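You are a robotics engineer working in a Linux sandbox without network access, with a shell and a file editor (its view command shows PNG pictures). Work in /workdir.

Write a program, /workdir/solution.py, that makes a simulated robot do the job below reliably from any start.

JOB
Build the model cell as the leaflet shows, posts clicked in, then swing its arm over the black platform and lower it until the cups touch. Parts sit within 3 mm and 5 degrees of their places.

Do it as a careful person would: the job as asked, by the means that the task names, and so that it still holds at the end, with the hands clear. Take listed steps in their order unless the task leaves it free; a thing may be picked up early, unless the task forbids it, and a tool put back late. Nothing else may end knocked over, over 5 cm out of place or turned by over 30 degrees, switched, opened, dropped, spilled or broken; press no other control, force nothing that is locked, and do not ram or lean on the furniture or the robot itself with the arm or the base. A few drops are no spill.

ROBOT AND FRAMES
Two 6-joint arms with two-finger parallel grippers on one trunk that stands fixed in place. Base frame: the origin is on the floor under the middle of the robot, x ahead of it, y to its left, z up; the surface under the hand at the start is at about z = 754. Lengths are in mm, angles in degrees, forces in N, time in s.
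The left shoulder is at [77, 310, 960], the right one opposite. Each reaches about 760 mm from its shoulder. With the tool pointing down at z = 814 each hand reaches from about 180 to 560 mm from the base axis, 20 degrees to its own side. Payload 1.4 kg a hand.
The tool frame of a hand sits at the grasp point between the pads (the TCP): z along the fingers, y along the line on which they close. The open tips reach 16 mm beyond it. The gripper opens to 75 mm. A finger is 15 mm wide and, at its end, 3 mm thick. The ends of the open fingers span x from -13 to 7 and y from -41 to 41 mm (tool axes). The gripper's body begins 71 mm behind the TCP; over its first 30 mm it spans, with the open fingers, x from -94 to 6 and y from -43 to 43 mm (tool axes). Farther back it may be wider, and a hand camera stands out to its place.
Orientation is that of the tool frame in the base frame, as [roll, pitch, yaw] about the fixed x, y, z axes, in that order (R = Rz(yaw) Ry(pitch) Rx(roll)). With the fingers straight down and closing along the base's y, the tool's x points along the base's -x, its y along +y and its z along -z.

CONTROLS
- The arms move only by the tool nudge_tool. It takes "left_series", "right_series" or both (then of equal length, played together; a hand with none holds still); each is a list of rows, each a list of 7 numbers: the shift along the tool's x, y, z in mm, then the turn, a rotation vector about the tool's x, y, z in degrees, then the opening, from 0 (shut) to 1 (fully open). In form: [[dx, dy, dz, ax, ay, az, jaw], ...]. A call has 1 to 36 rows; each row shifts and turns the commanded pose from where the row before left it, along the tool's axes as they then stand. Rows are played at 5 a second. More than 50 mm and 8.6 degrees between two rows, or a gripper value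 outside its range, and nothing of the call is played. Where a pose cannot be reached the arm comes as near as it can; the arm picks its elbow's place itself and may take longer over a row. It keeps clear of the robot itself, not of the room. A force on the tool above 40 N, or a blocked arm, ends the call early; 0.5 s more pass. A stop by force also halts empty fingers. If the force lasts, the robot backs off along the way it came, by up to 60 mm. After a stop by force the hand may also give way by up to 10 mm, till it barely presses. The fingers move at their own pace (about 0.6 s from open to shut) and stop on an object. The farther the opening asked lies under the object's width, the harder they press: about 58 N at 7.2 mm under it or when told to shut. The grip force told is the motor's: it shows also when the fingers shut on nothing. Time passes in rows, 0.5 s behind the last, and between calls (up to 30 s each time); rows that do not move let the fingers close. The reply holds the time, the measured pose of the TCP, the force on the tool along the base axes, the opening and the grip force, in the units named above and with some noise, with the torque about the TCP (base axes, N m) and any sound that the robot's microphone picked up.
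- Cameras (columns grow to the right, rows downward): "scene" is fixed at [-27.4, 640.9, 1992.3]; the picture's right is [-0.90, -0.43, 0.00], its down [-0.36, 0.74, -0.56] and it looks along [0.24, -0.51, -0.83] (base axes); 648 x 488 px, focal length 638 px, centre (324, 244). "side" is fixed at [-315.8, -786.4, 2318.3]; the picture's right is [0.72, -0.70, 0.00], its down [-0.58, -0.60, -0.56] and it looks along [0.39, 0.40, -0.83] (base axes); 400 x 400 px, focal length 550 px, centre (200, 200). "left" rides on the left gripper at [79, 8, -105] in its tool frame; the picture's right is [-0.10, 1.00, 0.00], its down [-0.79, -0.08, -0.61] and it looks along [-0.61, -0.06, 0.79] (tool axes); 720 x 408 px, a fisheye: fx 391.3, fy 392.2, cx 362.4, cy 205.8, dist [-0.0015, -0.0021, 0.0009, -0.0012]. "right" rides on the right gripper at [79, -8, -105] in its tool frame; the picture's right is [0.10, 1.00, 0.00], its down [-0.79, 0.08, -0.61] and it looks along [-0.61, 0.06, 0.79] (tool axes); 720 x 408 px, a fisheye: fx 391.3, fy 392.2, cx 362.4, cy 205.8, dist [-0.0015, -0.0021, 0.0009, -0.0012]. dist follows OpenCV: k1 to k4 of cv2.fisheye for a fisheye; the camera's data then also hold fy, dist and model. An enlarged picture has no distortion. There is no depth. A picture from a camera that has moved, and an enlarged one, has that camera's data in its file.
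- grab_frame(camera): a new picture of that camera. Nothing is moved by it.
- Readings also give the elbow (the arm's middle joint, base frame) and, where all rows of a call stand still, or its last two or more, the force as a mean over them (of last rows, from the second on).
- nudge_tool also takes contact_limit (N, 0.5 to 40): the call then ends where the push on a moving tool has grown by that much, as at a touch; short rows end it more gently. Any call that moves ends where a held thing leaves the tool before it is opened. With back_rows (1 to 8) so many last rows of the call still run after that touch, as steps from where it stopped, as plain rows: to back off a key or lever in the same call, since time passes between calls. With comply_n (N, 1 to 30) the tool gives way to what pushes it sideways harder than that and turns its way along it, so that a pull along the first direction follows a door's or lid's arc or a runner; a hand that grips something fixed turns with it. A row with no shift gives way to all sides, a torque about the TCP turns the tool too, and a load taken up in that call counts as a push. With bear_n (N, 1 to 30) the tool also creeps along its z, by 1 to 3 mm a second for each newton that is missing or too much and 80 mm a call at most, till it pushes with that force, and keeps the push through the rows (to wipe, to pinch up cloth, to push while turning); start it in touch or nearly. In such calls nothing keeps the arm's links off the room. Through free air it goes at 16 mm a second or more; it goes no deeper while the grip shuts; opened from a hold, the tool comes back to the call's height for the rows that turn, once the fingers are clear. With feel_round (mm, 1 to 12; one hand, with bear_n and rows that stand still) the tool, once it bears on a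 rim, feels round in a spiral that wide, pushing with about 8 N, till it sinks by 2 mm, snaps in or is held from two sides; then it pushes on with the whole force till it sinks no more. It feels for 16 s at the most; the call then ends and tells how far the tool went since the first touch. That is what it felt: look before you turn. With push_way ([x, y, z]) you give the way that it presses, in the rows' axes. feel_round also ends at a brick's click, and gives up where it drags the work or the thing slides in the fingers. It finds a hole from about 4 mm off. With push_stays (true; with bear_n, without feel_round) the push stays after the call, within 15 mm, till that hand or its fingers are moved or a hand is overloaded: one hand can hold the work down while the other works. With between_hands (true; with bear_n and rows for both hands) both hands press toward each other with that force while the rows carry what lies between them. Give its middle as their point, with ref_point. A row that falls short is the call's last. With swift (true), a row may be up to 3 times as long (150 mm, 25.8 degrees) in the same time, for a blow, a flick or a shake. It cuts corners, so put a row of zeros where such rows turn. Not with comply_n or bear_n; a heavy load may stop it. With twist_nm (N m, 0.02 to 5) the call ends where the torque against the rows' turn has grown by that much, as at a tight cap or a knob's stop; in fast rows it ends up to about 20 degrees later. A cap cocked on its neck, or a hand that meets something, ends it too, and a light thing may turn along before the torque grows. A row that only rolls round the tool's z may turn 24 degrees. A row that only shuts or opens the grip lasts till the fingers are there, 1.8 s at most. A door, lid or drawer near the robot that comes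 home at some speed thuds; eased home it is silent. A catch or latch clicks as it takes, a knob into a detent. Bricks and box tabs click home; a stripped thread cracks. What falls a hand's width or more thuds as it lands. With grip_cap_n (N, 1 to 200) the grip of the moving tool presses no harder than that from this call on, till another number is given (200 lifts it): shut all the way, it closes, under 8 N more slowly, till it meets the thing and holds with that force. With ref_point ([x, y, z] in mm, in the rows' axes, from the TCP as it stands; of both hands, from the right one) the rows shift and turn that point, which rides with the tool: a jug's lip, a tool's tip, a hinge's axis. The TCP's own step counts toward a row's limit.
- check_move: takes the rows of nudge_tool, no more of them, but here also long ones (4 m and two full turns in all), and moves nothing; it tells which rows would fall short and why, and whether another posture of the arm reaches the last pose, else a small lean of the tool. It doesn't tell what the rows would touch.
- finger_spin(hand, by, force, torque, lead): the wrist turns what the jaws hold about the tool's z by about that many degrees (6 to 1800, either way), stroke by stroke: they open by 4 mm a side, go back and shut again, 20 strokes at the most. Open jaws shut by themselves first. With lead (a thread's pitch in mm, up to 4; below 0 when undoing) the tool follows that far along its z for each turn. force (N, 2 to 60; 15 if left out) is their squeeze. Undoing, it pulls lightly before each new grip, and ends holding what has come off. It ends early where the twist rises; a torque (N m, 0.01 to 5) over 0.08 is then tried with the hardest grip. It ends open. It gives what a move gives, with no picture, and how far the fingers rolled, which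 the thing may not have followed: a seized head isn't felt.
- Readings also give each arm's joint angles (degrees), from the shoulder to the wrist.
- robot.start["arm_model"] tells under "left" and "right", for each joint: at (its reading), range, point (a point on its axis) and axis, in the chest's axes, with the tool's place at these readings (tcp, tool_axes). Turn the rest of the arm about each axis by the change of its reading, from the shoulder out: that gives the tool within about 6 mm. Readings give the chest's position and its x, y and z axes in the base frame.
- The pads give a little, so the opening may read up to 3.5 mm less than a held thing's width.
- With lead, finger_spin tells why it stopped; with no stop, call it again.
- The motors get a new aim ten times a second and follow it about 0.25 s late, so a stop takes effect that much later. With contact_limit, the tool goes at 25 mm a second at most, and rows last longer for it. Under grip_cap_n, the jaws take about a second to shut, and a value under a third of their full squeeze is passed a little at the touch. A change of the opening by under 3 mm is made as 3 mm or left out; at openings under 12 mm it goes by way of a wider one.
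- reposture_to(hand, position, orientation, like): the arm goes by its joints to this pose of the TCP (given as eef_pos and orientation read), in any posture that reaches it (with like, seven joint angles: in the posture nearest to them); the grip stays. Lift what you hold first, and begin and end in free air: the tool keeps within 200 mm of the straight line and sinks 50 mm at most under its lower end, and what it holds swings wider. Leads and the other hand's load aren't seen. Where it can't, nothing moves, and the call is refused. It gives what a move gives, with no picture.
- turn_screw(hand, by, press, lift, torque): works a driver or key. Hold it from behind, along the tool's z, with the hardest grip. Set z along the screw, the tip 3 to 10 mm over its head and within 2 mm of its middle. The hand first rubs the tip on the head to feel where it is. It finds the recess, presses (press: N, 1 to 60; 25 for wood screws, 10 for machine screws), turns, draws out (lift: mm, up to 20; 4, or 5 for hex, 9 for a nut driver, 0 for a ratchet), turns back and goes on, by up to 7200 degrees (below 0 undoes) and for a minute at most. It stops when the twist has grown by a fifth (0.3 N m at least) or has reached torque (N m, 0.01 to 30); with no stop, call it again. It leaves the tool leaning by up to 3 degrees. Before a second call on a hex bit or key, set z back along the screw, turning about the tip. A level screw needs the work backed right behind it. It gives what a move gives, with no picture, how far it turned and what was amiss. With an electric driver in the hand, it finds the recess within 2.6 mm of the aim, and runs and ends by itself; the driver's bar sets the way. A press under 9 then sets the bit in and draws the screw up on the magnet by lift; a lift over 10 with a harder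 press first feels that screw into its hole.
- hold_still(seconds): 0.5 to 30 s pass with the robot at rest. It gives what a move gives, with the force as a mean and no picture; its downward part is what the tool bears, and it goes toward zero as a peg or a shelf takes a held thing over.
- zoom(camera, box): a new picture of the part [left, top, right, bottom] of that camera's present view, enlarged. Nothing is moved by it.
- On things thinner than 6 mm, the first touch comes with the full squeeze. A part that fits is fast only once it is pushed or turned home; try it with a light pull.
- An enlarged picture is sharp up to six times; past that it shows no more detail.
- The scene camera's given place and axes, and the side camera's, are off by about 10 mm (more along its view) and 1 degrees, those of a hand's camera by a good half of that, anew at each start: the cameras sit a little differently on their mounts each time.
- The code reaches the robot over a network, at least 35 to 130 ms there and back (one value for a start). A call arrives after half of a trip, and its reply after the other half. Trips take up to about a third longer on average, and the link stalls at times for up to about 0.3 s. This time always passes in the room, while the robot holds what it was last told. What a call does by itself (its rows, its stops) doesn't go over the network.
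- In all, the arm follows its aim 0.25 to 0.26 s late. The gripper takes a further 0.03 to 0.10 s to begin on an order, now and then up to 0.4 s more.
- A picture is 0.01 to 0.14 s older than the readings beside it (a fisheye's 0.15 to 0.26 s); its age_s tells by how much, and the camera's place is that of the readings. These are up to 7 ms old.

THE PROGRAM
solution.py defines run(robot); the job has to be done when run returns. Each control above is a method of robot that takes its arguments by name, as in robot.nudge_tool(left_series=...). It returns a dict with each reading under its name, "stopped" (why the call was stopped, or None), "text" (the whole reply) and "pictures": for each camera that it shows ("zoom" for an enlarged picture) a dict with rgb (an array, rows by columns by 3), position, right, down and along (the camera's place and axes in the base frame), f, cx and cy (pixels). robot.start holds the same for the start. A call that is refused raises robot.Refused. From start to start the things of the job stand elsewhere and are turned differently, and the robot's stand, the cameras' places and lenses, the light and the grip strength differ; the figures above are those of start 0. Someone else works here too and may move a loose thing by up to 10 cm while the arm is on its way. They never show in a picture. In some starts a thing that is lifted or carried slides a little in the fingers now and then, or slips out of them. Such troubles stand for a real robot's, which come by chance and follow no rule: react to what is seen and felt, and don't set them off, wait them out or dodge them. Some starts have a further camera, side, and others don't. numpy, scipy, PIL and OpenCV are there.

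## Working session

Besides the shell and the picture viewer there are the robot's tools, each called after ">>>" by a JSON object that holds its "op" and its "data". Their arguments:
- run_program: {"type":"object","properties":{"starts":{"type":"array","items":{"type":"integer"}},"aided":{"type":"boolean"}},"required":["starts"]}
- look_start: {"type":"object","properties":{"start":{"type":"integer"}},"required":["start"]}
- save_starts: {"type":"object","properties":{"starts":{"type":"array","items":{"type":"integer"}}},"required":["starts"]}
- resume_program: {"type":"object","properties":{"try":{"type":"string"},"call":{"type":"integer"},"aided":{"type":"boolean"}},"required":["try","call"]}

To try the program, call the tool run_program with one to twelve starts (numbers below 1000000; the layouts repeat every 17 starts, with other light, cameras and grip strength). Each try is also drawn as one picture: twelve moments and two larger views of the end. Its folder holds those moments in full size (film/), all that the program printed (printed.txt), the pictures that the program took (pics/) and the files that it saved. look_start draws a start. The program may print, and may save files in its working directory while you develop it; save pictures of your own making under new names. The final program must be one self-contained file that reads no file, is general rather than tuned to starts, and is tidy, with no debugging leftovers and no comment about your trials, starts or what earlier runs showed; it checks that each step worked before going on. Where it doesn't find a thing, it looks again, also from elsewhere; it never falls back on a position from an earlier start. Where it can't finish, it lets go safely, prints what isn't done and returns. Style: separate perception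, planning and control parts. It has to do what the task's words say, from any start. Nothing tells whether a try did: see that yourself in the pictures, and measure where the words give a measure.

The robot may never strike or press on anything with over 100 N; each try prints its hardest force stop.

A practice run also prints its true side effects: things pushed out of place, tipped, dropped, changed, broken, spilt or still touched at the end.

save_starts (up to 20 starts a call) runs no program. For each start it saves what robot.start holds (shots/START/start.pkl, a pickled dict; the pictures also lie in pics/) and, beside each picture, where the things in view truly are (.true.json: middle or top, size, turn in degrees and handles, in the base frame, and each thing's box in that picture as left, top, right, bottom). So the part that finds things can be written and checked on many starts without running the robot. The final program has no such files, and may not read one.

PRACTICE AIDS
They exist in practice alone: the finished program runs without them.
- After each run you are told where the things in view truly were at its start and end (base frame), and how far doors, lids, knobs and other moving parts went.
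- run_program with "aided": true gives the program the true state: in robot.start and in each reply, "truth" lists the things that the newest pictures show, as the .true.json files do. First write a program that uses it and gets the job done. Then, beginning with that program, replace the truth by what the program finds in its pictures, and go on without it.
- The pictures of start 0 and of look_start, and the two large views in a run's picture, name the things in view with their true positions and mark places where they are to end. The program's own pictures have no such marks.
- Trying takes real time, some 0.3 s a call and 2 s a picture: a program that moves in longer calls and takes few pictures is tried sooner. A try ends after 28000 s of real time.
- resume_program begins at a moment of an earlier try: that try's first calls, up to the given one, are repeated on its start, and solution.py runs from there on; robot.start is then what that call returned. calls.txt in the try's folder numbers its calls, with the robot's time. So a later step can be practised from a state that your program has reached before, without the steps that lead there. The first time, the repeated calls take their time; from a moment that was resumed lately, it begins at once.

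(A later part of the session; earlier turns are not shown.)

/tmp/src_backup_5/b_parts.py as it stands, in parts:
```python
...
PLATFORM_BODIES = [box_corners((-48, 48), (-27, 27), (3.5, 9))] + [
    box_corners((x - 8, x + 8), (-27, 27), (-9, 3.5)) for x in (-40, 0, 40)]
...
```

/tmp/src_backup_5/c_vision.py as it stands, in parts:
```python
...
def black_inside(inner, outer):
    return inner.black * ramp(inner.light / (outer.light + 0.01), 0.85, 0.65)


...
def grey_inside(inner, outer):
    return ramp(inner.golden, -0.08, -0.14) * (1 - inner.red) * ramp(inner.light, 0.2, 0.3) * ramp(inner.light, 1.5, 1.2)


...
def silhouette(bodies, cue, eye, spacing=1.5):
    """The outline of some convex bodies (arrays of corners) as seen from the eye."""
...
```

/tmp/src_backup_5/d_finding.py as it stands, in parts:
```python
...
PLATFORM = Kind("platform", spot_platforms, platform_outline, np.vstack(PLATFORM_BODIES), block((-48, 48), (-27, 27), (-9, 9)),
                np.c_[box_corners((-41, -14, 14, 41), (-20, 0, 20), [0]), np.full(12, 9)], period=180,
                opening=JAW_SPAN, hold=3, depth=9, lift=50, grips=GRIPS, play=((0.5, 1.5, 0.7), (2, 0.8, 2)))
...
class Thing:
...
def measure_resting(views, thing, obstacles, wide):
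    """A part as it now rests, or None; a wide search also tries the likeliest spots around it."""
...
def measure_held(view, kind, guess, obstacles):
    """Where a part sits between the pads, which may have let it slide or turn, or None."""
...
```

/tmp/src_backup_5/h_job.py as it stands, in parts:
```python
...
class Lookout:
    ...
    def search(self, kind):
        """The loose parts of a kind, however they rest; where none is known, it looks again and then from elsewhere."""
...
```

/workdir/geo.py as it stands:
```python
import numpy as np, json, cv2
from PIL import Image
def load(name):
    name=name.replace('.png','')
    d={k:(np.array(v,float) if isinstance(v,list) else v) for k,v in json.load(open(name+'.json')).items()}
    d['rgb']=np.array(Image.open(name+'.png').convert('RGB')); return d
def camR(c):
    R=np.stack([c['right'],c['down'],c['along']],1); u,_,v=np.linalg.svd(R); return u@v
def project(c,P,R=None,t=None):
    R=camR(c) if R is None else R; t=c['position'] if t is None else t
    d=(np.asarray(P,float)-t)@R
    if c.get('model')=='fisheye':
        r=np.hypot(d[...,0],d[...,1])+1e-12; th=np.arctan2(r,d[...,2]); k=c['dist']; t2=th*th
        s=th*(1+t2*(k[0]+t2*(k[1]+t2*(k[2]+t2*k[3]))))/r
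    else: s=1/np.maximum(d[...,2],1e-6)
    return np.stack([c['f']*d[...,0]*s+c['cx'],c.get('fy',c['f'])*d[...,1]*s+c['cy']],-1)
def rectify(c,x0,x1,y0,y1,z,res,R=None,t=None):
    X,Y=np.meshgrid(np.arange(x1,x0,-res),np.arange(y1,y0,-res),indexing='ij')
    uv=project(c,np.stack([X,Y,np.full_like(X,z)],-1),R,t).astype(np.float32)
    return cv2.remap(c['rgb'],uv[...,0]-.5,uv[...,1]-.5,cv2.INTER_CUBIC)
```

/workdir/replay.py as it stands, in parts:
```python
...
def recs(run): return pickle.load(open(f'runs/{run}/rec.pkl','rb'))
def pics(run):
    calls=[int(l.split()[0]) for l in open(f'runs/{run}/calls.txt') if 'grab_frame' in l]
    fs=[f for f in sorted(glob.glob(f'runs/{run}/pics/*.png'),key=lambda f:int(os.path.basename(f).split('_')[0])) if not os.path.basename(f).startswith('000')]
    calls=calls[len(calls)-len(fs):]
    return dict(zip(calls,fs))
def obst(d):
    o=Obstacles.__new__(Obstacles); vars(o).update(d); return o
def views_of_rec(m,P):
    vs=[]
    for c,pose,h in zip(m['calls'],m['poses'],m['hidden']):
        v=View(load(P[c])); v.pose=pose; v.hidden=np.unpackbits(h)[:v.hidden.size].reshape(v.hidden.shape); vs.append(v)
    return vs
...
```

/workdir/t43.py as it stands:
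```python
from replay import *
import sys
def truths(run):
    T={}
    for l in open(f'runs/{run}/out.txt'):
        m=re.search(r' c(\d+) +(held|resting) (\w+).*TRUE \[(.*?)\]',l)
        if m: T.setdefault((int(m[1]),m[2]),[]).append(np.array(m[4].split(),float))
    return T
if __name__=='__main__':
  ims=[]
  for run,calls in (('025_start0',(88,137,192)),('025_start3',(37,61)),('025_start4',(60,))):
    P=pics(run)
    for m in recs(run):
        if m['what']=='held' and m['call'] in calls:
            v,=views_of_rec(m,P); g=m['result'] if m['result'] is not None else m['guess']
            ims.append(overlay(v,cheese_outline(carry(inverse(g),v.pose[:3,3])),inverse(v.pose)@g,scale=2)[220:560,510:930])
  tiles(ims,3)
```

```bash
cd /workdir && python3 lg.py 028_start6 215 246 a | cut -c1-200; cat lg.py crop.py t52.py
```

```text
215 play r 5 p[-58.5 -75.4 162.6] h43 l33 err [-1.8 -3.3 1.2] r0.8 F [-1 -2 1] w 18.7
215 setting [1.14 34.75]
216 play r 5 p[-59.5 -74.6 162.4] h42 l33 err [-1.9 -3.5 0.9] r0.6 F [-1 -2 1] w 18.7
216 setting [0.39 34.66]
217 play r 1 p[-59.2 -75.2 162.7] h42 l33 err [0.4 -0.6 0.3] r0.0 F [1 1 0] w 18.7
218 play r 0 p[-59.3 -75.4 162.4] h42 l33 err [0.3 -0.8 -0] r0.0 F [0 0 -1] w 26.6
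219 play r 0 p[-59.3 -75.4 162.4] h42 l33 err [0.3 -0.8 0] r0.0 F [0 0 -1] w 45.8
220 play r 7 p[-108.8 -84.4 222] h42 l34 err [-0.6 -1.3 -3.2] r0.5 F [0 0 -1] w 45.8
220 route 2 clear 53..71 q [30 13 80 79 89 1] t0.0
221 play r 7 p[-112.2 -119.6 261.7] h31 l5 err [-1.2 -1.2 -0.1] r0.3 F [0 0 -0] w 45.8
222 model [1.22 35.31] guesses 1 [0.39 34.66] t0.0
222 handhold [0 0.5] (398, right, array([92., 0., 160]), p[93.8 0 163.6] h180 l30, np.float64(0), array([0 , 0.5])) t8.0
222 route 2 clear 71..57 q [26 -1 105 46 76 -22] t0.0
223 play r 7 p[-80.2 -106.7 231.8] h53 l30 err [-0.9 0 -1.8] r0.3 F [1 0 0] w 45.8
224 model [1.06 35.23] guesses 1 [1.22 35.31] t0.0
225 play r 8 p[-56.3 -76 165.6] h53 l30 err [-0.2 -1.3 1.7] r0.4 F [0 0 -0] w 45.8
226 play r 3 p[-56.6 -74.7 163.2] h53 l30 err [-0.9 -1.2 1] r0.3 F [0 0 1] w 45.8
227 play r 0 p[-56 -75.7 162.8] h53 l30 err [-0.2 -2.2 0.6] r0.2 F [-1 -1 0] w 18.9
228 play r 5 p[-68.5 -89.7 144.9] h52 l41 err [-0.3 -2.1 1] r0.4 F [0 0 2] w 18.9
228 setting [0.24 23.56]
229 play r 5 p[-78.6 -100.1 122.7] h52 l54 err [-1.3 -1.2 0.7] r0.3 F [-2 -2 3] w 18.9
229 setting [-0.51 11.63]
230 play r 5 p[-82.2 -106.5 106.4] h53 l62 err [-1.4 -1.8 0] r0.2 F [-5 -4 4] w 18.9
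230 setting [-0.02 3.62]
231 play r 5 p[-83.4 -107.4 102.3] h52 l64 err [-1.6 -1.4 0.6] r0.3 F [-3 -3 3] w 18.9
231 setting [-0.19 1.7]
232 play r 5 p[-83.5 -107.9 100.7] h53 l64 err [-1.7 -1.3 0.8] r0.4 F [-3 -3 3] w 18.9
232 setting [-0.11 0.95]
233 play r 5 p[-83.2 -108.7 99.1] h53 l65 err [-1.2 -1.6 0.5] r0.3 F [-3 -2 4] w 18.9
233 setting [0.2 0.19]
234 play r 3 p[-82.4 -108.9 98.3] h53 l66 err [-0.7 -2 4.9] r1.0 F [-8 -7 9] w 18.7
235 play r 2 p[-82.5 -109.7 98.4] h53 l66 err [7.7 2.5 11.9] r3.3 F [-2 -1 5] w 18.7
236 play r 0 p[-82.3 -109.5 99.1] h53 l67 err [0 0 0] r0.0 F [0 0 -1] w 26.8 right hand out of reach, approached as far as the arm can: row 1 (row 1: the arm cant take that pose from this posture; sho
237 play r 0 p[-82.3 -109.6 99.1] h53 l67 err [0 -0.1 0] r0.0 F [-1 0 1] w 45.8
238 play r 7 p[-135.5 -168.6 120.4] h52 l65 err [-7.9 -3.5 -14.2] r0.3 F [1 0 -0] w 45.8
238 route 3 clear 14..63 q [28 -12 127 42 89 1] t0.3
239 play r 11 p[-162.2 -156.8 157.1] h29 l20 err [-8.5 -3.3 -14.3] r0.2 F [-1 -1 -0] w 45.8
240 play r 0 p[-162.1 -157 157.2] h29 l20 err [-8.4 -3.5 -14.2] r0.1 F [-1 0 -0] w 45.8
241 model [1.63 0.72] guesses 1 [0.2 0.19] t0.0
241 route 2 clear 61..81 q [-45 0 108 59 88 -8] t0.0
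242 play r 13 p[-181.7 -465.5 206.3] h-35 l11 err [-0.9 0.5 1.3] r0.2 F [-1 0 -1] w 45.8
242 end
import sys,re,glob
run,a,b=sys.argv[1],int(sys.argv[2]),int(sys.argv[3]); allp=len(sys.argv)>4
for l in open(glob.glob(f'runs/{run}*/out.txt')[0]):
    m=re.match(r'\s*[\d.]+ c(\d+)\s+(.*)',l)
    if not m:
        print(l.rstrip()[:150]); continue
    c,t=int(m[1]),m[2]
    if not a<=c<=b: continue
    if t.startswith('play') and not allp and not re.search(r'w [\d.]+ \S|grip_cap',t): continue
    if t.startswith('route') and not allp: continue
    if t.startswith('plate sh') and not (allp and sys.argv[4]=='p'): continue
    t=re.sub(r'\s+',' ',t).replace('[ ','[').replace(' ]',']').replace('.0,',',').replace('.0)',')').replace("'",'').replace('. ',' ').replace('.]',']').replace('-0 ','0 ')
    if t.startswith(('held','resting')): t=re.sub(r' h-?\d+ tilt',' t',t)
    print(c,t[:200])
# crop.py run x0 y0 x1 y1 scale cols calls...   (coordinates in the 720x408 picture)
import sys,glob,cv2,numpy as np
run=glob.glob(f'runs/{sys.argv[1]}*')[0]; x0,y0,x1,y1=[2*int(v) for v in sys.argv[2:6]]; s=float(sys.argv[6]); cols=int(sys.argv[7]); ims=[]
for c in sys.argv[8:]:
    im=cv2.resize(cv2.imread(f'{run}/fit_{int(c):03d}.jpg')[y0:y1,x0:x1],None,fx=s,fy=s,interpolation=cv2.INTER_AREA); cv2.putText(im,c,(3,14),0,.5,(0,255,0),1); ims.append(im)
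h=max(i.shape[0] for i in ims);w=max(i.shape[1] for i in ims);W=np.zeros((h*((len(ims)+cols-1)//cols),w*cols,3),np.uint8)
for k,i in enumerate(ims): W[k//cols*h:k//cols*h+i.shape[0],k%cols*w:k%cols*w+i.shape[1]]=i
cv2.imwrite('v/a.png',W)
# replays the held-post measurements as chains, against the truth
from t43 import *
import lib
_m=lib.measure; fits=[]
def m2(*a,**k):
    r=_m(*a,**k); fits.append(r[1]); return r
lib.measure=m2
E_=[]
for run in sys.argv[1:]:
  T=truths(run); prev=None; P=pics(run)
  for m in recs(run):
    if m['what']=='resting': prev=None
    if m['what']!='held' or m['kind']!='post': continue
    v,=views_of_rec(m,P); g=m['guess'] if prev is None else v.pose@prev
    fits.clear(); r=measure_held(v,POST,g,obst(m['obstacles']))
    t=T[m['call'],'held'][0]
    if r is None: print(run[-10:],m['call'],'NONE',fits[0][2:]); continue
    prev=inverse(v.pose)@r
    e=carry(r,54*UP)-54*UP-t; fw=unit((g[:3,3]-v.pose[:3,3])*(1,1,0)); e=vec(e@fw,e@np.cross(UP,fw),e[2]); E_.append(e)
    d=step_between(g,r)
    if norm(e[:2])>1.5 or abs(e[2])>2 or len(fits)>2 or norm(d[3:])>2: print(run[-10:],m['call'],'err',e.round(1),'d',d[3:].round(1),'z %.1f'%r[2,3],*['%d/%d/%.2f'%f[2:] for f in fits])
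E_=np.array(E_); print(len(E_),np.median(E_,0),np.median(abs(E_-np.median(E_,0)),0)*1.5)
```

```bash
cd /workdir && cat sub.py build.sh exp.sh e8.py; ls runs | tail -8; ls runs/028_start6; cat runs/028_start6/printed.txt | head -30 | cut -c1-300
```

```text
def sub(f,a,b,n=1):
    f='/workdir/src/'+f if '/' not in f else f
    s=open(f).read(); assert s.count(a)>=1,(f,a); open(f,'w').write(s.replace(a,b) if n==0 else s.replace(a,b,n))
#!/bin/bash
# build.sh [final]
cd /workdir
if [ "$1" = final ]; then cat src/[a-y]_*.py > solution.py; else cat src/[a-z]_*.py > solution.py; fi
python3 -m py_compile solution.py && wc -l solution.py
#!/bin/bash
# usage: exp.sh experiment_file [try_dir call]
cd /workdir; ./build.sh >/dev/null; cat $1 >> solution.py
if [ -n "$2" ]; then python3 - "$2" "$3" >> solution.py <<'P'
import sys,pickle,zlib,base64
s=pickle.load(open('runs/'+sys.argv[1]+'/states.pkl','rb'))[int(sys.argv[2])]
print("\nimport zlib as _z, base64 as _b\n_CALL=%s\n_STATE=_z.decompress(_b.b64decode(%r))"%(sys.argv[2],base64.b64encode(zlib.compress(s))))
P
fi; python3 -c "exec(compile(open('solution.py').read().replace(\"open('out.txt'\",\"open('/tmp/out.txt'\"),'s','exec'))"; wc solution.py

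def experiment(job):
    job.bench.take_stock(job.fixed_views())
    job.bench.things = [t for t in job.bench.things]
    arm = job.fetch(lambda: job.search(LYING_POST), frame(HOLES[1]), post_approach(unit(HOLES[1] - DISC)))
    job.set_in_hole(arm, HOLES[1], unit(HOLES[1] - DISC))
    arm.press()
    job.leave(arm, frame(HOLES[1]))
027_start1
027_start3
027_start4
027_start5
028_start1
028_start4
028_start5
028_start6
calls.txt
film
film.png
fit_020.jpg
fit_024.jpg
fit_026.jpg
fit_031.jpg
fit_033.jpg
fit_035.jpg
fit_037.jpg
fit_041.jpg
fit_043.jpg
fit_045.jpg
fit_050.jpg
fit_052.jpg
fit_054.jpg
fit_056.jpg
fit_058.jpg
fit_062.jpg
fit_064.jpg
fit_066.jpg
fit_071.jpg
fit_073.jpg
fit_075.jpg
fit_077.jpg
fit_081.jpg
fit_085.jpg
fit_087.jpg
fit_089.jpg
fit_095.jpg
fit_097.jpg
fit_099.jpg
fit_101.jpg
fit_111.jpg
fit_113.jpg
fit_119.jpg
fit_121.jpg
fit_123.jpg
fit_125.jpg
fit_135.jpg
fit_137.jpg
fit_144.jpg
fit_146.jpg
fit_148.jpg
fit_150.jpg
fit_161.jpg
fit_163.jpg
fit_167.jpg
fit_169.jpg
fit_171.jpg
fit_173.jpg
fit_178.jpg
fit_181.jpg
fit_183.jpg
fit_190.jpg
fit_192.jpg
fit_195.jpg
fit_197.jpg
fit_202.jpg
fit_205.jpg
fit_222.jpg
fit_224.jpg
fit_241.jpg
out.txt
pics
printed.txt
rec.pkl
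solution.py
states.pkl
The cell is built and its arm is lowered.
```

```bash
cd /workdir && cat > hops.py <<'E'
import sys,re,glob
for run in sorted(sum((glob.glob(f'runs/{r}*/out.txt') for r in sys.argv[1:]),[])):
    seq=[];n=0;kind=None;last=''
    for l in open(run):
        m=re.search(r'play \w (\d+) ',l)
        if m: last=int(m[1])
        m=re.search(r'held (\w+)',l)
        if m: kind=m[1]; n+=1
        if re.search(r' plan | handhold |TROUBLE|end$',l):
            if n: seq.append(f'{kind[:2]}{n-3}')
            n=0
            if 'TROUBLE' in l: seq.append('!')
            if 'handhold' in l: seq.append('H')
    print(run.split('/')[1],*seq,l.split()[:2])
E
python3 hops.py 027 028
```

```text
027_start1 ch1 ch1 ch1 po3 ! po3 ! ch1 ch4 ch5 ! ['830.6', 'c381']
027_start3 ch1 ch1 ch1 po1 ! po0 po3 po2 po1 pl1 H H ['613.8', 'c259']
027_start4 ch6 ch1 ch4 po2 ! po12 ! po13 ch1 ch1 ch6 ch6 ch4 ['1054.4', 'c381']
027_start5 ch1 ch1 ch1 po3 ! ch2 ch1 ! ! ['793.7', 'c381']
028_start1 ch3 ch1 ch1 po1 po1 po1 pl1 H H H ['627.7', 'c234']
028_start4 ch3 ch1 ch1 po12 po1 po5 pl1 H H ['711.3', 'c251']
028_start5 ch1 ch2 ch1 po1 po1 po1 pl1 H H ['623.9', 'c212']
028_start6 ch1 ch2 ch1 po1 po1 po1 pl1 pl1 H H ['734.6', 'c242']
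```

```bash
cd /workdir && python3 lg.py 028_start6 160 199 a | cut -c1-190; python3 lg.py 028_start1 180 240 | cut -c1-190
```

```text
160 play r 10 p[-139.3 -260.6 85.3] h-40 l0 err [0.9 0 0.9] r0.2 F [0 0 0] w 75.0
161 resting platform [-137.4 -268.3 -5.4] t [0 -0] d [0 0 -1.5 -0.3 -5.1 -0.4] *1.00/226 1.00/226 TRUE [-138 -268 -5] -131.0
161 stock [(pl, -137, -268)] t0.0
162 play r 4 p[-139.4 -264.6 46.6] h-41 l0 err [1 1.1 0.7] r0.4 F [1 0 -1] w 75.0
163 resting platform [-137.7 -269 -5.1] t [0 0] d [0 0 -0.1 -0.3 -0.7 0.3] *1.00/226 TRUE [-138 -268 -5] -131.0
164 play r 6 p[-139.5 -266.1 5] h-41 l0 err [1.3 0.2 0.8] r0.4 F [0 0 0] w 75.0
165 play r 0 p[-140 -266.5 4.7] h-41 l0 err [0.8 -0.2 0.5] r0.2 F [0 0 1] w 53.5
166 play r 6 p[-140.8 -266.4 52.3] h-41 l0 err [-0.9 0.1 -2.5] r0.4 F [0 0 -1] w 53.5
167 held platform [-138.1 -269.2 42.9] t [0.3 0.1] d [-0.2 0 0 0.8 -0.7 0.8] *1.00/160 TRUE [-138 -269 43] -131.0
167 route 3 clear 45..25 q [36 22 122 34 90 -104] t0.3
168 play r 31 p[-90.6 -122.2 46.7] h142 l0 err [-1.9 -1.2 -1.3] r0.3 F [-1 -2 -0] w 53.5
169 held platform [-92.6 -118.6 36.9] t [0.1 -0.2] d [0 -0.2 0 0.1 0 0.2] *0.93/147 TRUE [-92 -119 38] 52.0
170 play r 3 p[-89.3 -120.7 34.3] h142 l0 err [-0.2 0.2 0.9] r0.3 F [1 0 -0] w 53.5
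171 held platform [-91.6 -116.8 25] t [-0.2 -0.1] d [-0.2 -0.2 0 -0.2 0.1 -0] 0.75/119 *0.75/118 TRUE [-91 -117 26] 52.0
172 play r 12 p[-89.5 -122.9 17.4] h142 l0 err [-0.2 -0.9 2] r0.4 F [-2 0 3] w 53.5
173 held platform [-91.4 -118.2 8.9] t [0.4 -0.3] d [0.6 0.5 -0.1 1.1 -0.7 0.6] *0.68/107 TRUE [-92 -118 9] 52.0
174 play r 1 p[-89.6 -122.2 17.6] h142 l0 err [-0.9 -1.3 0.3] r0.0 F [-1 0 1] w 53.5
175 play r 0 p[-89.1 -121.9 17.4] h142 l0 err [-0.4 -1 0.1] r0.0 F [-1 0 0] w 61.4
176 play r 0 p[-89.1 -121.8 17.5] h142 l0 err [-0.4 -0.9 0.2] r0.0 F [-2 1 0] w 75.0
177 play r 4 p[-90.2 -123.1 64.4] h142 l0 err [-1 -1.3 -3.2] r0.3 F [0 0 -1] w 75.0
178 resting platform False t [0 -0] d [0 0 -0.2 1.3 -0.3 0.9] 0.51/114 0.50/137 TRUE [-92 -118 9] 52.0
178 plan platform [-92 -118 9] (350, left, 20, -38) t0.4
178 route 2 clear 28..81 q [-45 0 107 59 88 -8] t0.0
179 play r 29 p[-180.7 -467.2 204.9] h-35 l10 err [-0.8 -0.6 -1.9] r0.5 F [1 1 -0] w 75.0
179 route 3 clear 81..57 q [58 49 62 48 96 23] t30.4
180 play l 26 p[-104.9 -107.3 99.8] h-38 l20 err [2.8 -1 1.7] r0.4 F [-4 7 -1] w 74.8
181 resting platform [-91.8 -117.9 8.5] t [0 0] d [0 0 -0.1 0.4 0.4 -0.5] *0.91/156 0.91/156 TRUE [-92 -118 9] 52.0
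181 stock [(pl, -92, -118)] t0.0
182 play l 4 p[-101.6 -112.7 63.2] h-38 l20 err [0.5 -2.8 3.1] r0.5 F [1 -1 -0] w 74.8
183 resting platform [-91.1 -118.4 8.1] t [0 -0] d [0 0 0 0.6 -0.5 -0.4] *0.89/202 TRUE [-92 -118 9] 52.0
184 play l 6 p[-96.2 -117.9 23.1] h-38 l20 err [-0.5 -3 4.8] r0.4 F [-1 0 -0] w 74.8
185 play l 3 p[-94.4 -114.7 17.3] h-38 l20 err [0.8 -2.9 3.7] r0.4 F [1 0 -1] w 74.8
186 play l 3 p[-94.8 -114.6 17.1] h-38 l20 err [1.8 -2.6 2.3] r0.4 F [1 -1 1] w 74.8
187 play l 3 p[-95.5 -115.1 17.1] h-38 l20 err [1.9 -2.9 1.1] r0.4 F [1 -2 1] w 74.8
188 play l 0 p[-96.4 -114.4 17.4] h-38 l20 err [1 -2.2 1.3] r0.4 F [0 0 -0] w 53.5
189 play l 6 p[-97.4 -112.9 61.9] h-38 l19 err [-1 1.4 -5.6] r1.0 F [0 0 -2] w 53.5
190 held platform [-92.7 -116.4 52.7] t [0.7 -1] d [0.4 0.2 -0.2 -0.7 0.4 0.6] *0.99/165 TRUE [-93 -116 53] 52.0
190 route 2 clear 43..30 q [58 55 63 41 96 23] t0.0
191 play l 2 p[-96.5 -114.6 49.4] h-38 l20 err [0.3 0.1 1.7] r0.4 F [-1 1 0] w 53.5
192 held platform [-91.5 -118.3 40.9] t [0.2 -0.2] d [0 0 0 0 0 -0] *0.99/165 TRUE [-92 -118 42] 52.0
193 play l 3 p[-96.6 -115.5 35.8] h-38 l20 err [0.4 -0.7 3.3] r0.2 F [0 0 -0] w 53.5
194 play l 3 p[-96.7 -114.8 32.1] h-38 l20 err [0.6 -0.8 2.9] r0.1 F [0 0 -0] w 53.5
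195 held platform [-91.3 -118.7 23.3] t [0.1 -0.1] d [0 0 0 0 0 -0] *0.99/164 TRUE [-92 -118 24] 52.0
196 play l 12 p[-96.4 -115.3 17] h-38 l20 err [1.3 -1.4 2.7] r0.2 F [1 -1 -0] w 53.5
197 held platform [-91.6 -119.6 8.2] t [-0.2 -0.1] d [-0.1 -0.1 0 0 0 -0.1] *0.90/149 TRUE [-92 -119 9] 52.0
198 play l 1 p[-96.4 -115 17.5] h-38 l20 err [0 0.6 0.3] r0.3 F [-1 2 -0] w 53.5
199 play l 0 p[-96 -116.1 18.7] h-38 l20 err [0.4 -0.4 1.6] r0.3 F [0 1 -0] w 61.4
181 resting platform [-92.4 -117.7 8.2] t [0 -0] d [0 0 -0.1 -0.2 0.7 -0.8] *0.83/188 0.83/188 TRUE [-93 -117 9] -128.0
181 handhold [0 34.97] (393, right, array([92., 0., 160]), p[93.7 -1.7 163.3] h170 l34, np.float64(-0.39), array([0 , 34.97])) t5.3
183 model [70.07 34.74] guesses 1 [70.28 34.97] t0.0
189 setting [58.15 34.72]
190 setting [46.59 34.46]
191 setting [34.19 34.72]
192 setting [22.02 34.73]
193 setting [10.55 34.7]
194 setting [2.88 34.42]
195 setting [1.26 34.94]
196 setting [0.39 35.01]
202 model [2.21 36.21] guesses 1 [0.39 35.01] t0.1
202 handhold [0 36.21] (398, right, array([92., 0., 160]), p[93.8 0 163.6] h180 l30, np.float64(0), array([0 , 36.21])) t10.1
204 model [2.08 36.37] guesses 1 [2.21 36.21] t0.0
208 setting [1.06 36.32]
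209 setting [0.52 36.05]
210 setting [-0.37 36.09]
216 model [1.18 36.18] guesses 1 [-0.37 36.09] t0.1
216 handhold [0 0.5] (398, right, array([92., 0., 160]), p[93.8 0 163.6] h180 l30, np.float64(0), array([0 , 0.5])) t7.6
218 model [1.25 36.19] guesses 1 [1.18 36.18] t0.0
222 setting [0.76 25.04]
223 setting [-0.01 13.3]
224 setting [-0.12 4.36]
225 setting [0.05 1.38]
226 setting [-0.15 0.72]
233 model [1.41 0] guesses 1 [-0.15 0.72] t0.0
234 end
```

```bash
cd /workdir && python3 crop.py 028_start6 200 20 520 260 0.8 2 173 178
```

```text
(no output)
```

View /workdir/v/a.png

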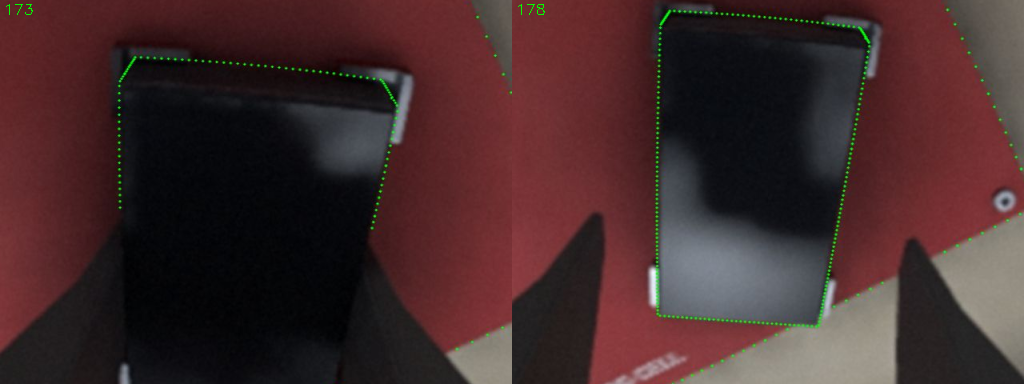

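```bash
cd /workdir && cat reg.py t43.py; cat lib.py | head -40
```

```text
from replay import *
import lib,sys
G=lib.__dict__
S=pickle.load(open('set.pkl','rb'))
def view_of(m):
    if 'v' not in m:
        v=View(load(m['file'])); v.pose=m['poses'][0]; v.hidden=np.unpackbits(m['hidden'][0])[:v.hidden.size].reshape(v.hidden.shape); v.table; m['v']=v
    return m['v']
def evaluate(what,kind,step=1,show=0):
    rows=[]
    for m in [m for m in S if m['what']==what and m['kind']==kind.name][::step]:
        v=view_of(m); g=m['guess']; ob=obst(m['obstacles'])
        if what=='held': p,f=measure([v],kind,g,spread_about(kind.hold*g[:3,2],g[:3,:3],*kind.play),ob)
        else: p,f=measure([v],kind,g,kind.resting(),ob)
        e=p[:3,3]-m['true']; fw=unit((g[:3,3]-v.pose[:3,3])*(1,1,0)); lean=np.degrees(np.arccos(-unit(g[:3,3]-v.pose[:3,3])[2]))
        rows.append((e@fw,e@np.cross(UP,fw),e[2],f.share,f.count,lean,m['call'],int(m['run'][-1])))
    R=np.array(rows)
    for lo,hi in ((0,40),(40,52),(52,90)):
        r=R[(R[:,5]>=lo)&(R[:,5]<hi)]
        if len(r): print(what,lo,len(r),'mean',r[:,:4].mean(0),'sd',r[:,:3].std(0),'max',abs(r[:,:3]).max(0),'minshare %.2f'%r[:,3].min())
    if show: print(R[np.argsort(-np.hypot(R[:,0],R[:,1]))[:show]])
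    return R
if __name__=='__main__':
    evaluate('held',CHEESE); evaluate('resting',CHEESE)
from replay import *
import sys
def truths(run):
    T={}
    for l in open(f'runs/{run}/out.txt'):
        m=re.search(r' c(\d+) +(held|resting) (\w+).*TRUE \[(.*?)\]',l)
        if m: T.setdefault((int(m[1]),m[2]),[]).append(np.array(m[4].split(),float))
    return T
if __name__=='__main__':
  ims=[]
  for run,calls in (('025_start0',(88,137,192)),('025_start3',(37,61)),('025_start4',(60,))):
    P=pics(run)
    for m in recs(run):
        if m['what']=='held' and m['call'] in calls:
            v,=views_of_rec(m,P); g=m['result'] if m['result'] is not None else m['guess']
            ims.append(overlay(v,cheese_outline(carry(inverse(g),v.pose[:3,3])),inverse(v.pose)@g,scale=2)[220:560,510:930])
  tiles(ims,3)
import glob,pickle,json
exec(''.join(open(f).read() for f in sorted(glob.glob('/workdir/src/[a-y]_*.py'))))
from geo import load
from PIL import Image
np.set_printoptions(precision=2,suppress=True,linewidth=200)
def overlay(view,edges,to_camera,reach=3,scale=2,im=None):
    if im is None:
        im=cv2.resize(np.clip(view.rgb*(1-.3*(view.hidden[...,None]>0)),0,255).astype(np.uint8),None,fx=scale,fy=scale,interpolation=cv2.INTER_CUBIC)
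    for e in edges:
        l=carry(to_camera,e.points); px=view.pixels(l)
        for p in px[view.shows(px)&(l[:,2]>0)]: cv2.circle(im,tuple(np.round((p*scale-.5)*8).astype(int).tolist()),8,(0,255,0),-1,cv2.LINE_AA,3)
        P,q,n,_=match_edge(view,e,to_camera,reach)
        d=np.linalg.norm(view.pixels(carry(to_camera,P))-q,axis=1)
        for p,dd in zip(q,d): cv2.circle(im,tuple(np.round((p*scale-.5)*8).astype(int).tolist()),8,(0,255,255) if dd<.6 else (255,0,255),-1,cv2.LINE_AA,3)
    return im
def tiles(ims,cols,out='v/a.png',scale=1):
    h=max(i.shape[0] for i in ims);w=max(i.shape[1] for i in ims);W=np.zeros((h*((len(ims)+cols-1)//cols),w*cols,3),np.uint8)
    for k,i in enumerate(ims): W[k//cols*h:k//cols*h+i.shape[0],k%cols*w:k%cols*w+i.shape[1]]=i
    Image.fromarray(cv2.resize(W,None,fx=scale,fy=scale,interpolation=cv2.INTER_AREA)).save(out)
```

```bash
cd /workdir && cat replay.py; cat > t53.py <<'E'
# replays platform measurements with a cue, against the truth
from t43 import *
import lib
_m=lib.measure; fits=[]
def m2(*a,**k):
    r=_m(*a,**k); fits.append(r[1]); return r
lib.measure=m2
def sheen(inner, outer): return np.maximum(black_inside(inner, outer), grey_inside(inner, outer) * outer.empty)
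for run in sys.argv[1:]:
  T=truths(run); P=pics(run)
  for m in recs(run):
    if m['what'] not in ('held','resting') or m['kind']!='platform': continue
    V=views_of_rec(m,P); g=m['guess']; t=T[m['call'],m['what']][0]; out=[]
    for cue in (black_inside,sheen):
        PLATFORM.outline=lambda eye: silhouette(PLATFORM_BODIES,cue,eye)
        fits.clear()
        if m['what']=='held': r=measure_held(V[0],PLATFORM,g,obst(m['obstacles']))
        else:
            r=measure_resting(V,Thing(PLATFORM,g),obst(m['obstacles']),False); r=r and r.pose
        out.append('%s %.2f'%(None if r is None else (r[:3,3]-t).round(1),fits[0].share))
    print(run[-10:],m['call'],m['what'][:4],*out,sep=' | ')
E
python3 t53.py 027_start3 028_start1 028_start4 028_start5 028_start6
```

```text
from lib import *
import os,re
def recs(run): return pickle.load(open(f'runs/{run}/rec.pkl','rb'))
def pics(run):
    calls=[int(l.split()[0]) for l in open(f'runs/{run}/calls.txt') if 'grab_frame' in l]
    fs=[f for f in sorted(glob.glob(f'runs/{run}/pics/*.png'),key=lambda f:int(os.path.basename(f).split('_')[0])) if not os.path.basename(f).startswith('000')]
    calls=calls[len(calls)-len(fs):]
    return dict(zip(calls,fs))
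def obst(d):
    o=Obstacles.__new__(Obstacles); vars(o).update(d); return o
def views_of_rec(m,P):
    vs=[]
    for c,pose,h in zip(m['calls'],m['poses'],m['hidden']):
        v=View(load(P[c])); v.pose=pose; v.hidden=np.unpackbits(h)[:v.hidden.size].reshape(v.hidden.shape); vs.append(v)
    return vs
def measures(run,what=('held','resting'),kind=None):
    P=pics(run)
    for m in recs(run):
        if m['what'] in what and kind in (None,m['kind']): yield m,views_of_rec(m,P)
src=open('/workdir/src/z_dev.py').read(); exec(src[src.index('def _alive'):src.index("_wrap(Job, '__init__'")])
class FakeRobot:
    def __init__(s,run): s.P=pics(run); s.queue=[]
    def grab_frame(s,camera): return {'pictures':{camera:load(s.P[s.queue.pop(0)])}}
def job_at(run,call): return _alive(pickle.loads(pickle.load(open(f'runs/{run}/states.pkl','rb'))[call]),FakeRobot(run))
def show(bench): return [(x.kind.name, *x.place.round().tolist(), round(heading_of(x.pose[:,0]))) for x in bench.things]
027_start3 | 205 | rest | [-2.3  1.1 -0. ] 1.00 | [-2.3  1.1 -0. ] 1.00
027_start3 | 207 | rest | [-2.9  0.2  0.1] 1.00 | [-2.9  0.2  0.1] 1.00
027_start3 | 211 | held | [-2.5  0.6 -0.2] 0.99 | [-2.5  0.6 -0.2] 0.99
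027_start3 | 213 | held | [ 0.1 -0.3 -1.1] 0.99 | [ 0.1 -0.3 -1.1] 0.99
027_start3 | 215 | held | [ 0.1 -0.5 -1.2] 0.99 | [ 0.1 -0.5 -1.2] 0.99
027_start3 | 217 | held | [ 0.3 -0.6 -0.8] 0.86 | [ 0.3 -0.6 -0.8] 0.86
027_start3 | 222 | rest | [-0.4 -0.1 -0.7] 0.79 | [-0.4 -0.1 -0.7] 0.79
028_start1 | 163 | rest | [ 0.6  0.7 -1.1] 1.00 | [ 0.6  0.7 -1.1] 1.00
028_start1 | 165 | rest | [ 0.6  0.5 -0.7] 1.00 | [ 0.6  0.5 -0.7] 1.00
028_start1 | 170 | held | [ 0.8  0.5 -0.2] 0.96 | [ 0.8  0.5 -0.2] 0.96
028_start1 | 172 | held | [ 0.7 -0.4 -0.5] 0.99 | [ 0.7 -0.4 -0.5] 0.99
028_start1 | 174 | held | [ 0.6 -0.1 -0.9] 0.98 | [ 0.6 -0.1 -0.9] 0.98
028_start1 | 176 | held | [ 1.2 -1.  -0.8] 0.79 | [ 1.2 -1.  -0.8] 0.79
028_start1 | 181 | rest | [ 0.6 -0.7 -0.8] 0.83 | [ 0.6 -0.7 -0.8] 0.84
028_start4 | 195 | rest | [ 1.4 -0.5 -0.9] 1.00 | [ 1.4 -0.5 -0.9] 1.00
028_start4 | 197 | rest | [ 0.5 -0.7 -0.5] 1.00 | [ 0.5 -0.7 -0.5] 1.00
028_start4 | 202 | held | [ 0.3 -0.4 -0.5] 0.99 | [ 0.3 -0.4 -0.5] 0.99
028_start4 | 204 | held | [ 0.5 -0.8 -0.4] 0.99 | [ 0.5 -0.8 -0.4] 0.99
028_start4 | 206 | held | [ 0.8 -0.5 -1.1] 0.98 | [ 0.8 -0.5 -1.1] 0.98
028_start4 | 208 | held | [ 0.7 -0.9 -1. ] 0.85 | [ 0.7 -0.9 -1. ] 0.85
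028_start4 | 213 | rest | [-0.6 -0.4 -0.5] 0.76 | [-0.6 -0.4 -0.5] 0.76
028_start5 | 158 | rest | [ 0.1 -0.3 -0.5] 0.99 | [ 0.1 -0.3 -0.5] 0.99
028_start5 | 160 | rest | [ 0.2 -0.6 -0.3] 1.00 | [ 0.2 -0.6 -0.3] 1.00
028_start5 | 165 | held | [ 0.7 -0.4 -0.4] 1.00 | [ 0.7 -0.4 -0.4] 1.00
028_start5 | 167 | held | [-0.4 -0.2 -1.2] 0.99 | [-0.4 -0.2 -1.2] 0.99
028_start5 | 169 | held | [ 0.  -0.8 -0.4] 0.96 | [ 0.  -0.8 -0.4] 0.97
028_start5 | 171 | held | [-0.5 -0.5 -0.4] 0.72 | [-0.5 -0.5 -0.4] 0.72
028_start5 | 176 | rest | [-0.8 -0.   0.2] 0.80 | [-0.8 -0.   0.2] 0.80
028_start6 | 161 | rest | [ 0.6 -0.3 -0.4] 1.00 | [ 0.6 -0.3 -0.4] 1.00
028_start6 | 163 | rest | [ 0.3 -1.  -0.1] 1.00 | [ 0.3 -1.  -0.1] 1.00
028_start6 | 167 | held | [-0.1 -0.2 -0.1] 1.00 | [-0.1 -0.2 -0.1] 1.00
028_start6 | 169 | held | [-0.6  0.4 -1.1] 0.93 | [-0.6  0.4 -1.1] 0.94
028_start6 | 171 | held | [-0.6  0.2 -1. ] 0.75 | [-0.6  0.2 -1. ] 0.75
028_start6 | 173 | held | [ 0.6 -0.2 -0.1] 0.68 | [ 0.6 -0.2 -0.1] 0.68
028_start6 | 178 | rest | None 0.51 | [ 1.1 -0.6  0.4] 0.60
028_start6 | 181 | rest | [ 0.2  0.1 -0.5] 0.91 | [ 0.2  0.1 -0.5] 0.91
028_start6 | 183 | rest | [ 0.9 -0.4 -0.9] 0.89 | [ 0.9 -0.4 -0.9] 0.90
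028_start6 | 190 | held | [ 0.3 -0.4 -0.3] 0.99 | [ 0.3 -0.4 -0.3] 0.99
028_start6 | 192 | held | [ 0.5 -0.3 -1.1] 0.99 | [ 0.5 -0.3 -1.1] 0.99
028_start6 | 195 | held | [ 0.7 -0.7 -0.7] 0.99 | [ 0.7 -0.7 -0.7] 0.99
028_start6 | 197 | held | [ 0.4 -0.6 -0.8] 0.90 | [ 0.4 -0.6 -0.8] 0.90
028_start6 | 202 | rest | [ 0.2 -0.5 -0.9] 0.88 | [ 0.2 -0.5 -0.9] 0.88
```

```bash
cd /workdir && sed -i 's/^def sheen.*/def sheen(inner, outer): return np.maximum(black_inside(inner, outer), outer.red * (1 - inner.red) * (1 - inner.yellow) * ramp(inner.light, 1.1, 0.9))/' t53.py && python3 t53.py 027_start3 028_start1 028_start4 028_start5 028_start6 | awk -F'|' '{split($4,a," "); if (a[length(a)]<0.95) print}'
```

```text
027_start3 | 217 | held | [ 0.3 -0.6 -0.8] 0.86 | [ 0.3 -0.6 -0.8] 0.86
027_start3 | 222 | rest | [-0.4 -0.1 -0.7] 0.79 | [-0.3 -0.2 -0.8] 0.79
028_start1 | 176 | held | [ 1.2 -1.  -0.8] 0.79 | [ 1.2 -1.  -0.8] 0.79
028_start1 | 181 | rest | [ 0.6 -0.7 -0.8] 0.83 | [ 0.6 -0.7 -0.8] 0.84
028_start4 | 208 | held | [ 0.7 -0.9 -1. ] 0.85 | [ 0.6 -0.8 -1. ] 0.87
028_start4 | 213 | rest | [-0.6 -0.4 -0.5] 0.76 | [-0.5 -0.5 -0.6] 0.78
028_start5 | 171 | held | [-0.5 -0.5 -0.4] 0.72 | [-0.5 -0.5 -0.4] 0.72
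028_start5 | 176 | rest | [-0.8 -0.   0.2] 0.80 | [-0.8 -0.   0.2] 0.80
028_start6 | 169 | held | [-0.6  0.4 -1.1] 0.93 | [-0.6  0.4 -1.1] 0.96
028_start6 | 171 | held | [-0.6  0.2 -1. ] 0.75 | [-0.4  0.1 -0.9] 0.85
028_start6 | 173 | held | [ 0.6 -0.2 -0.1] 0.68 | [ 0.6 -0.2 -0.1] 0.68
028_start6 | 178 | rest | None 0.51 | [ 1.1 -0.6  0.4] 0.60
028_start6 | 181 | rest | [ 0.2  0.1 -0.5] 0.91 | [ 0.2  0.1 -0.5] 0.91
028_start6 | 183 | rest | [ 0.9 -0.4 -0.9] 0.89 | [ 0.8 -0.4 -0.9] 0.89
028_start6 | 197 | held | [ 0.4 -0.6 -0.8] 0.90 | [ 0.4 -0.6 -0.8] 0.90
028_start6 | 202 | rest | [ 0.2 -0.5 -0.9] 0.88 | [ 0.2 -0.5 -0.9] 0.88
```

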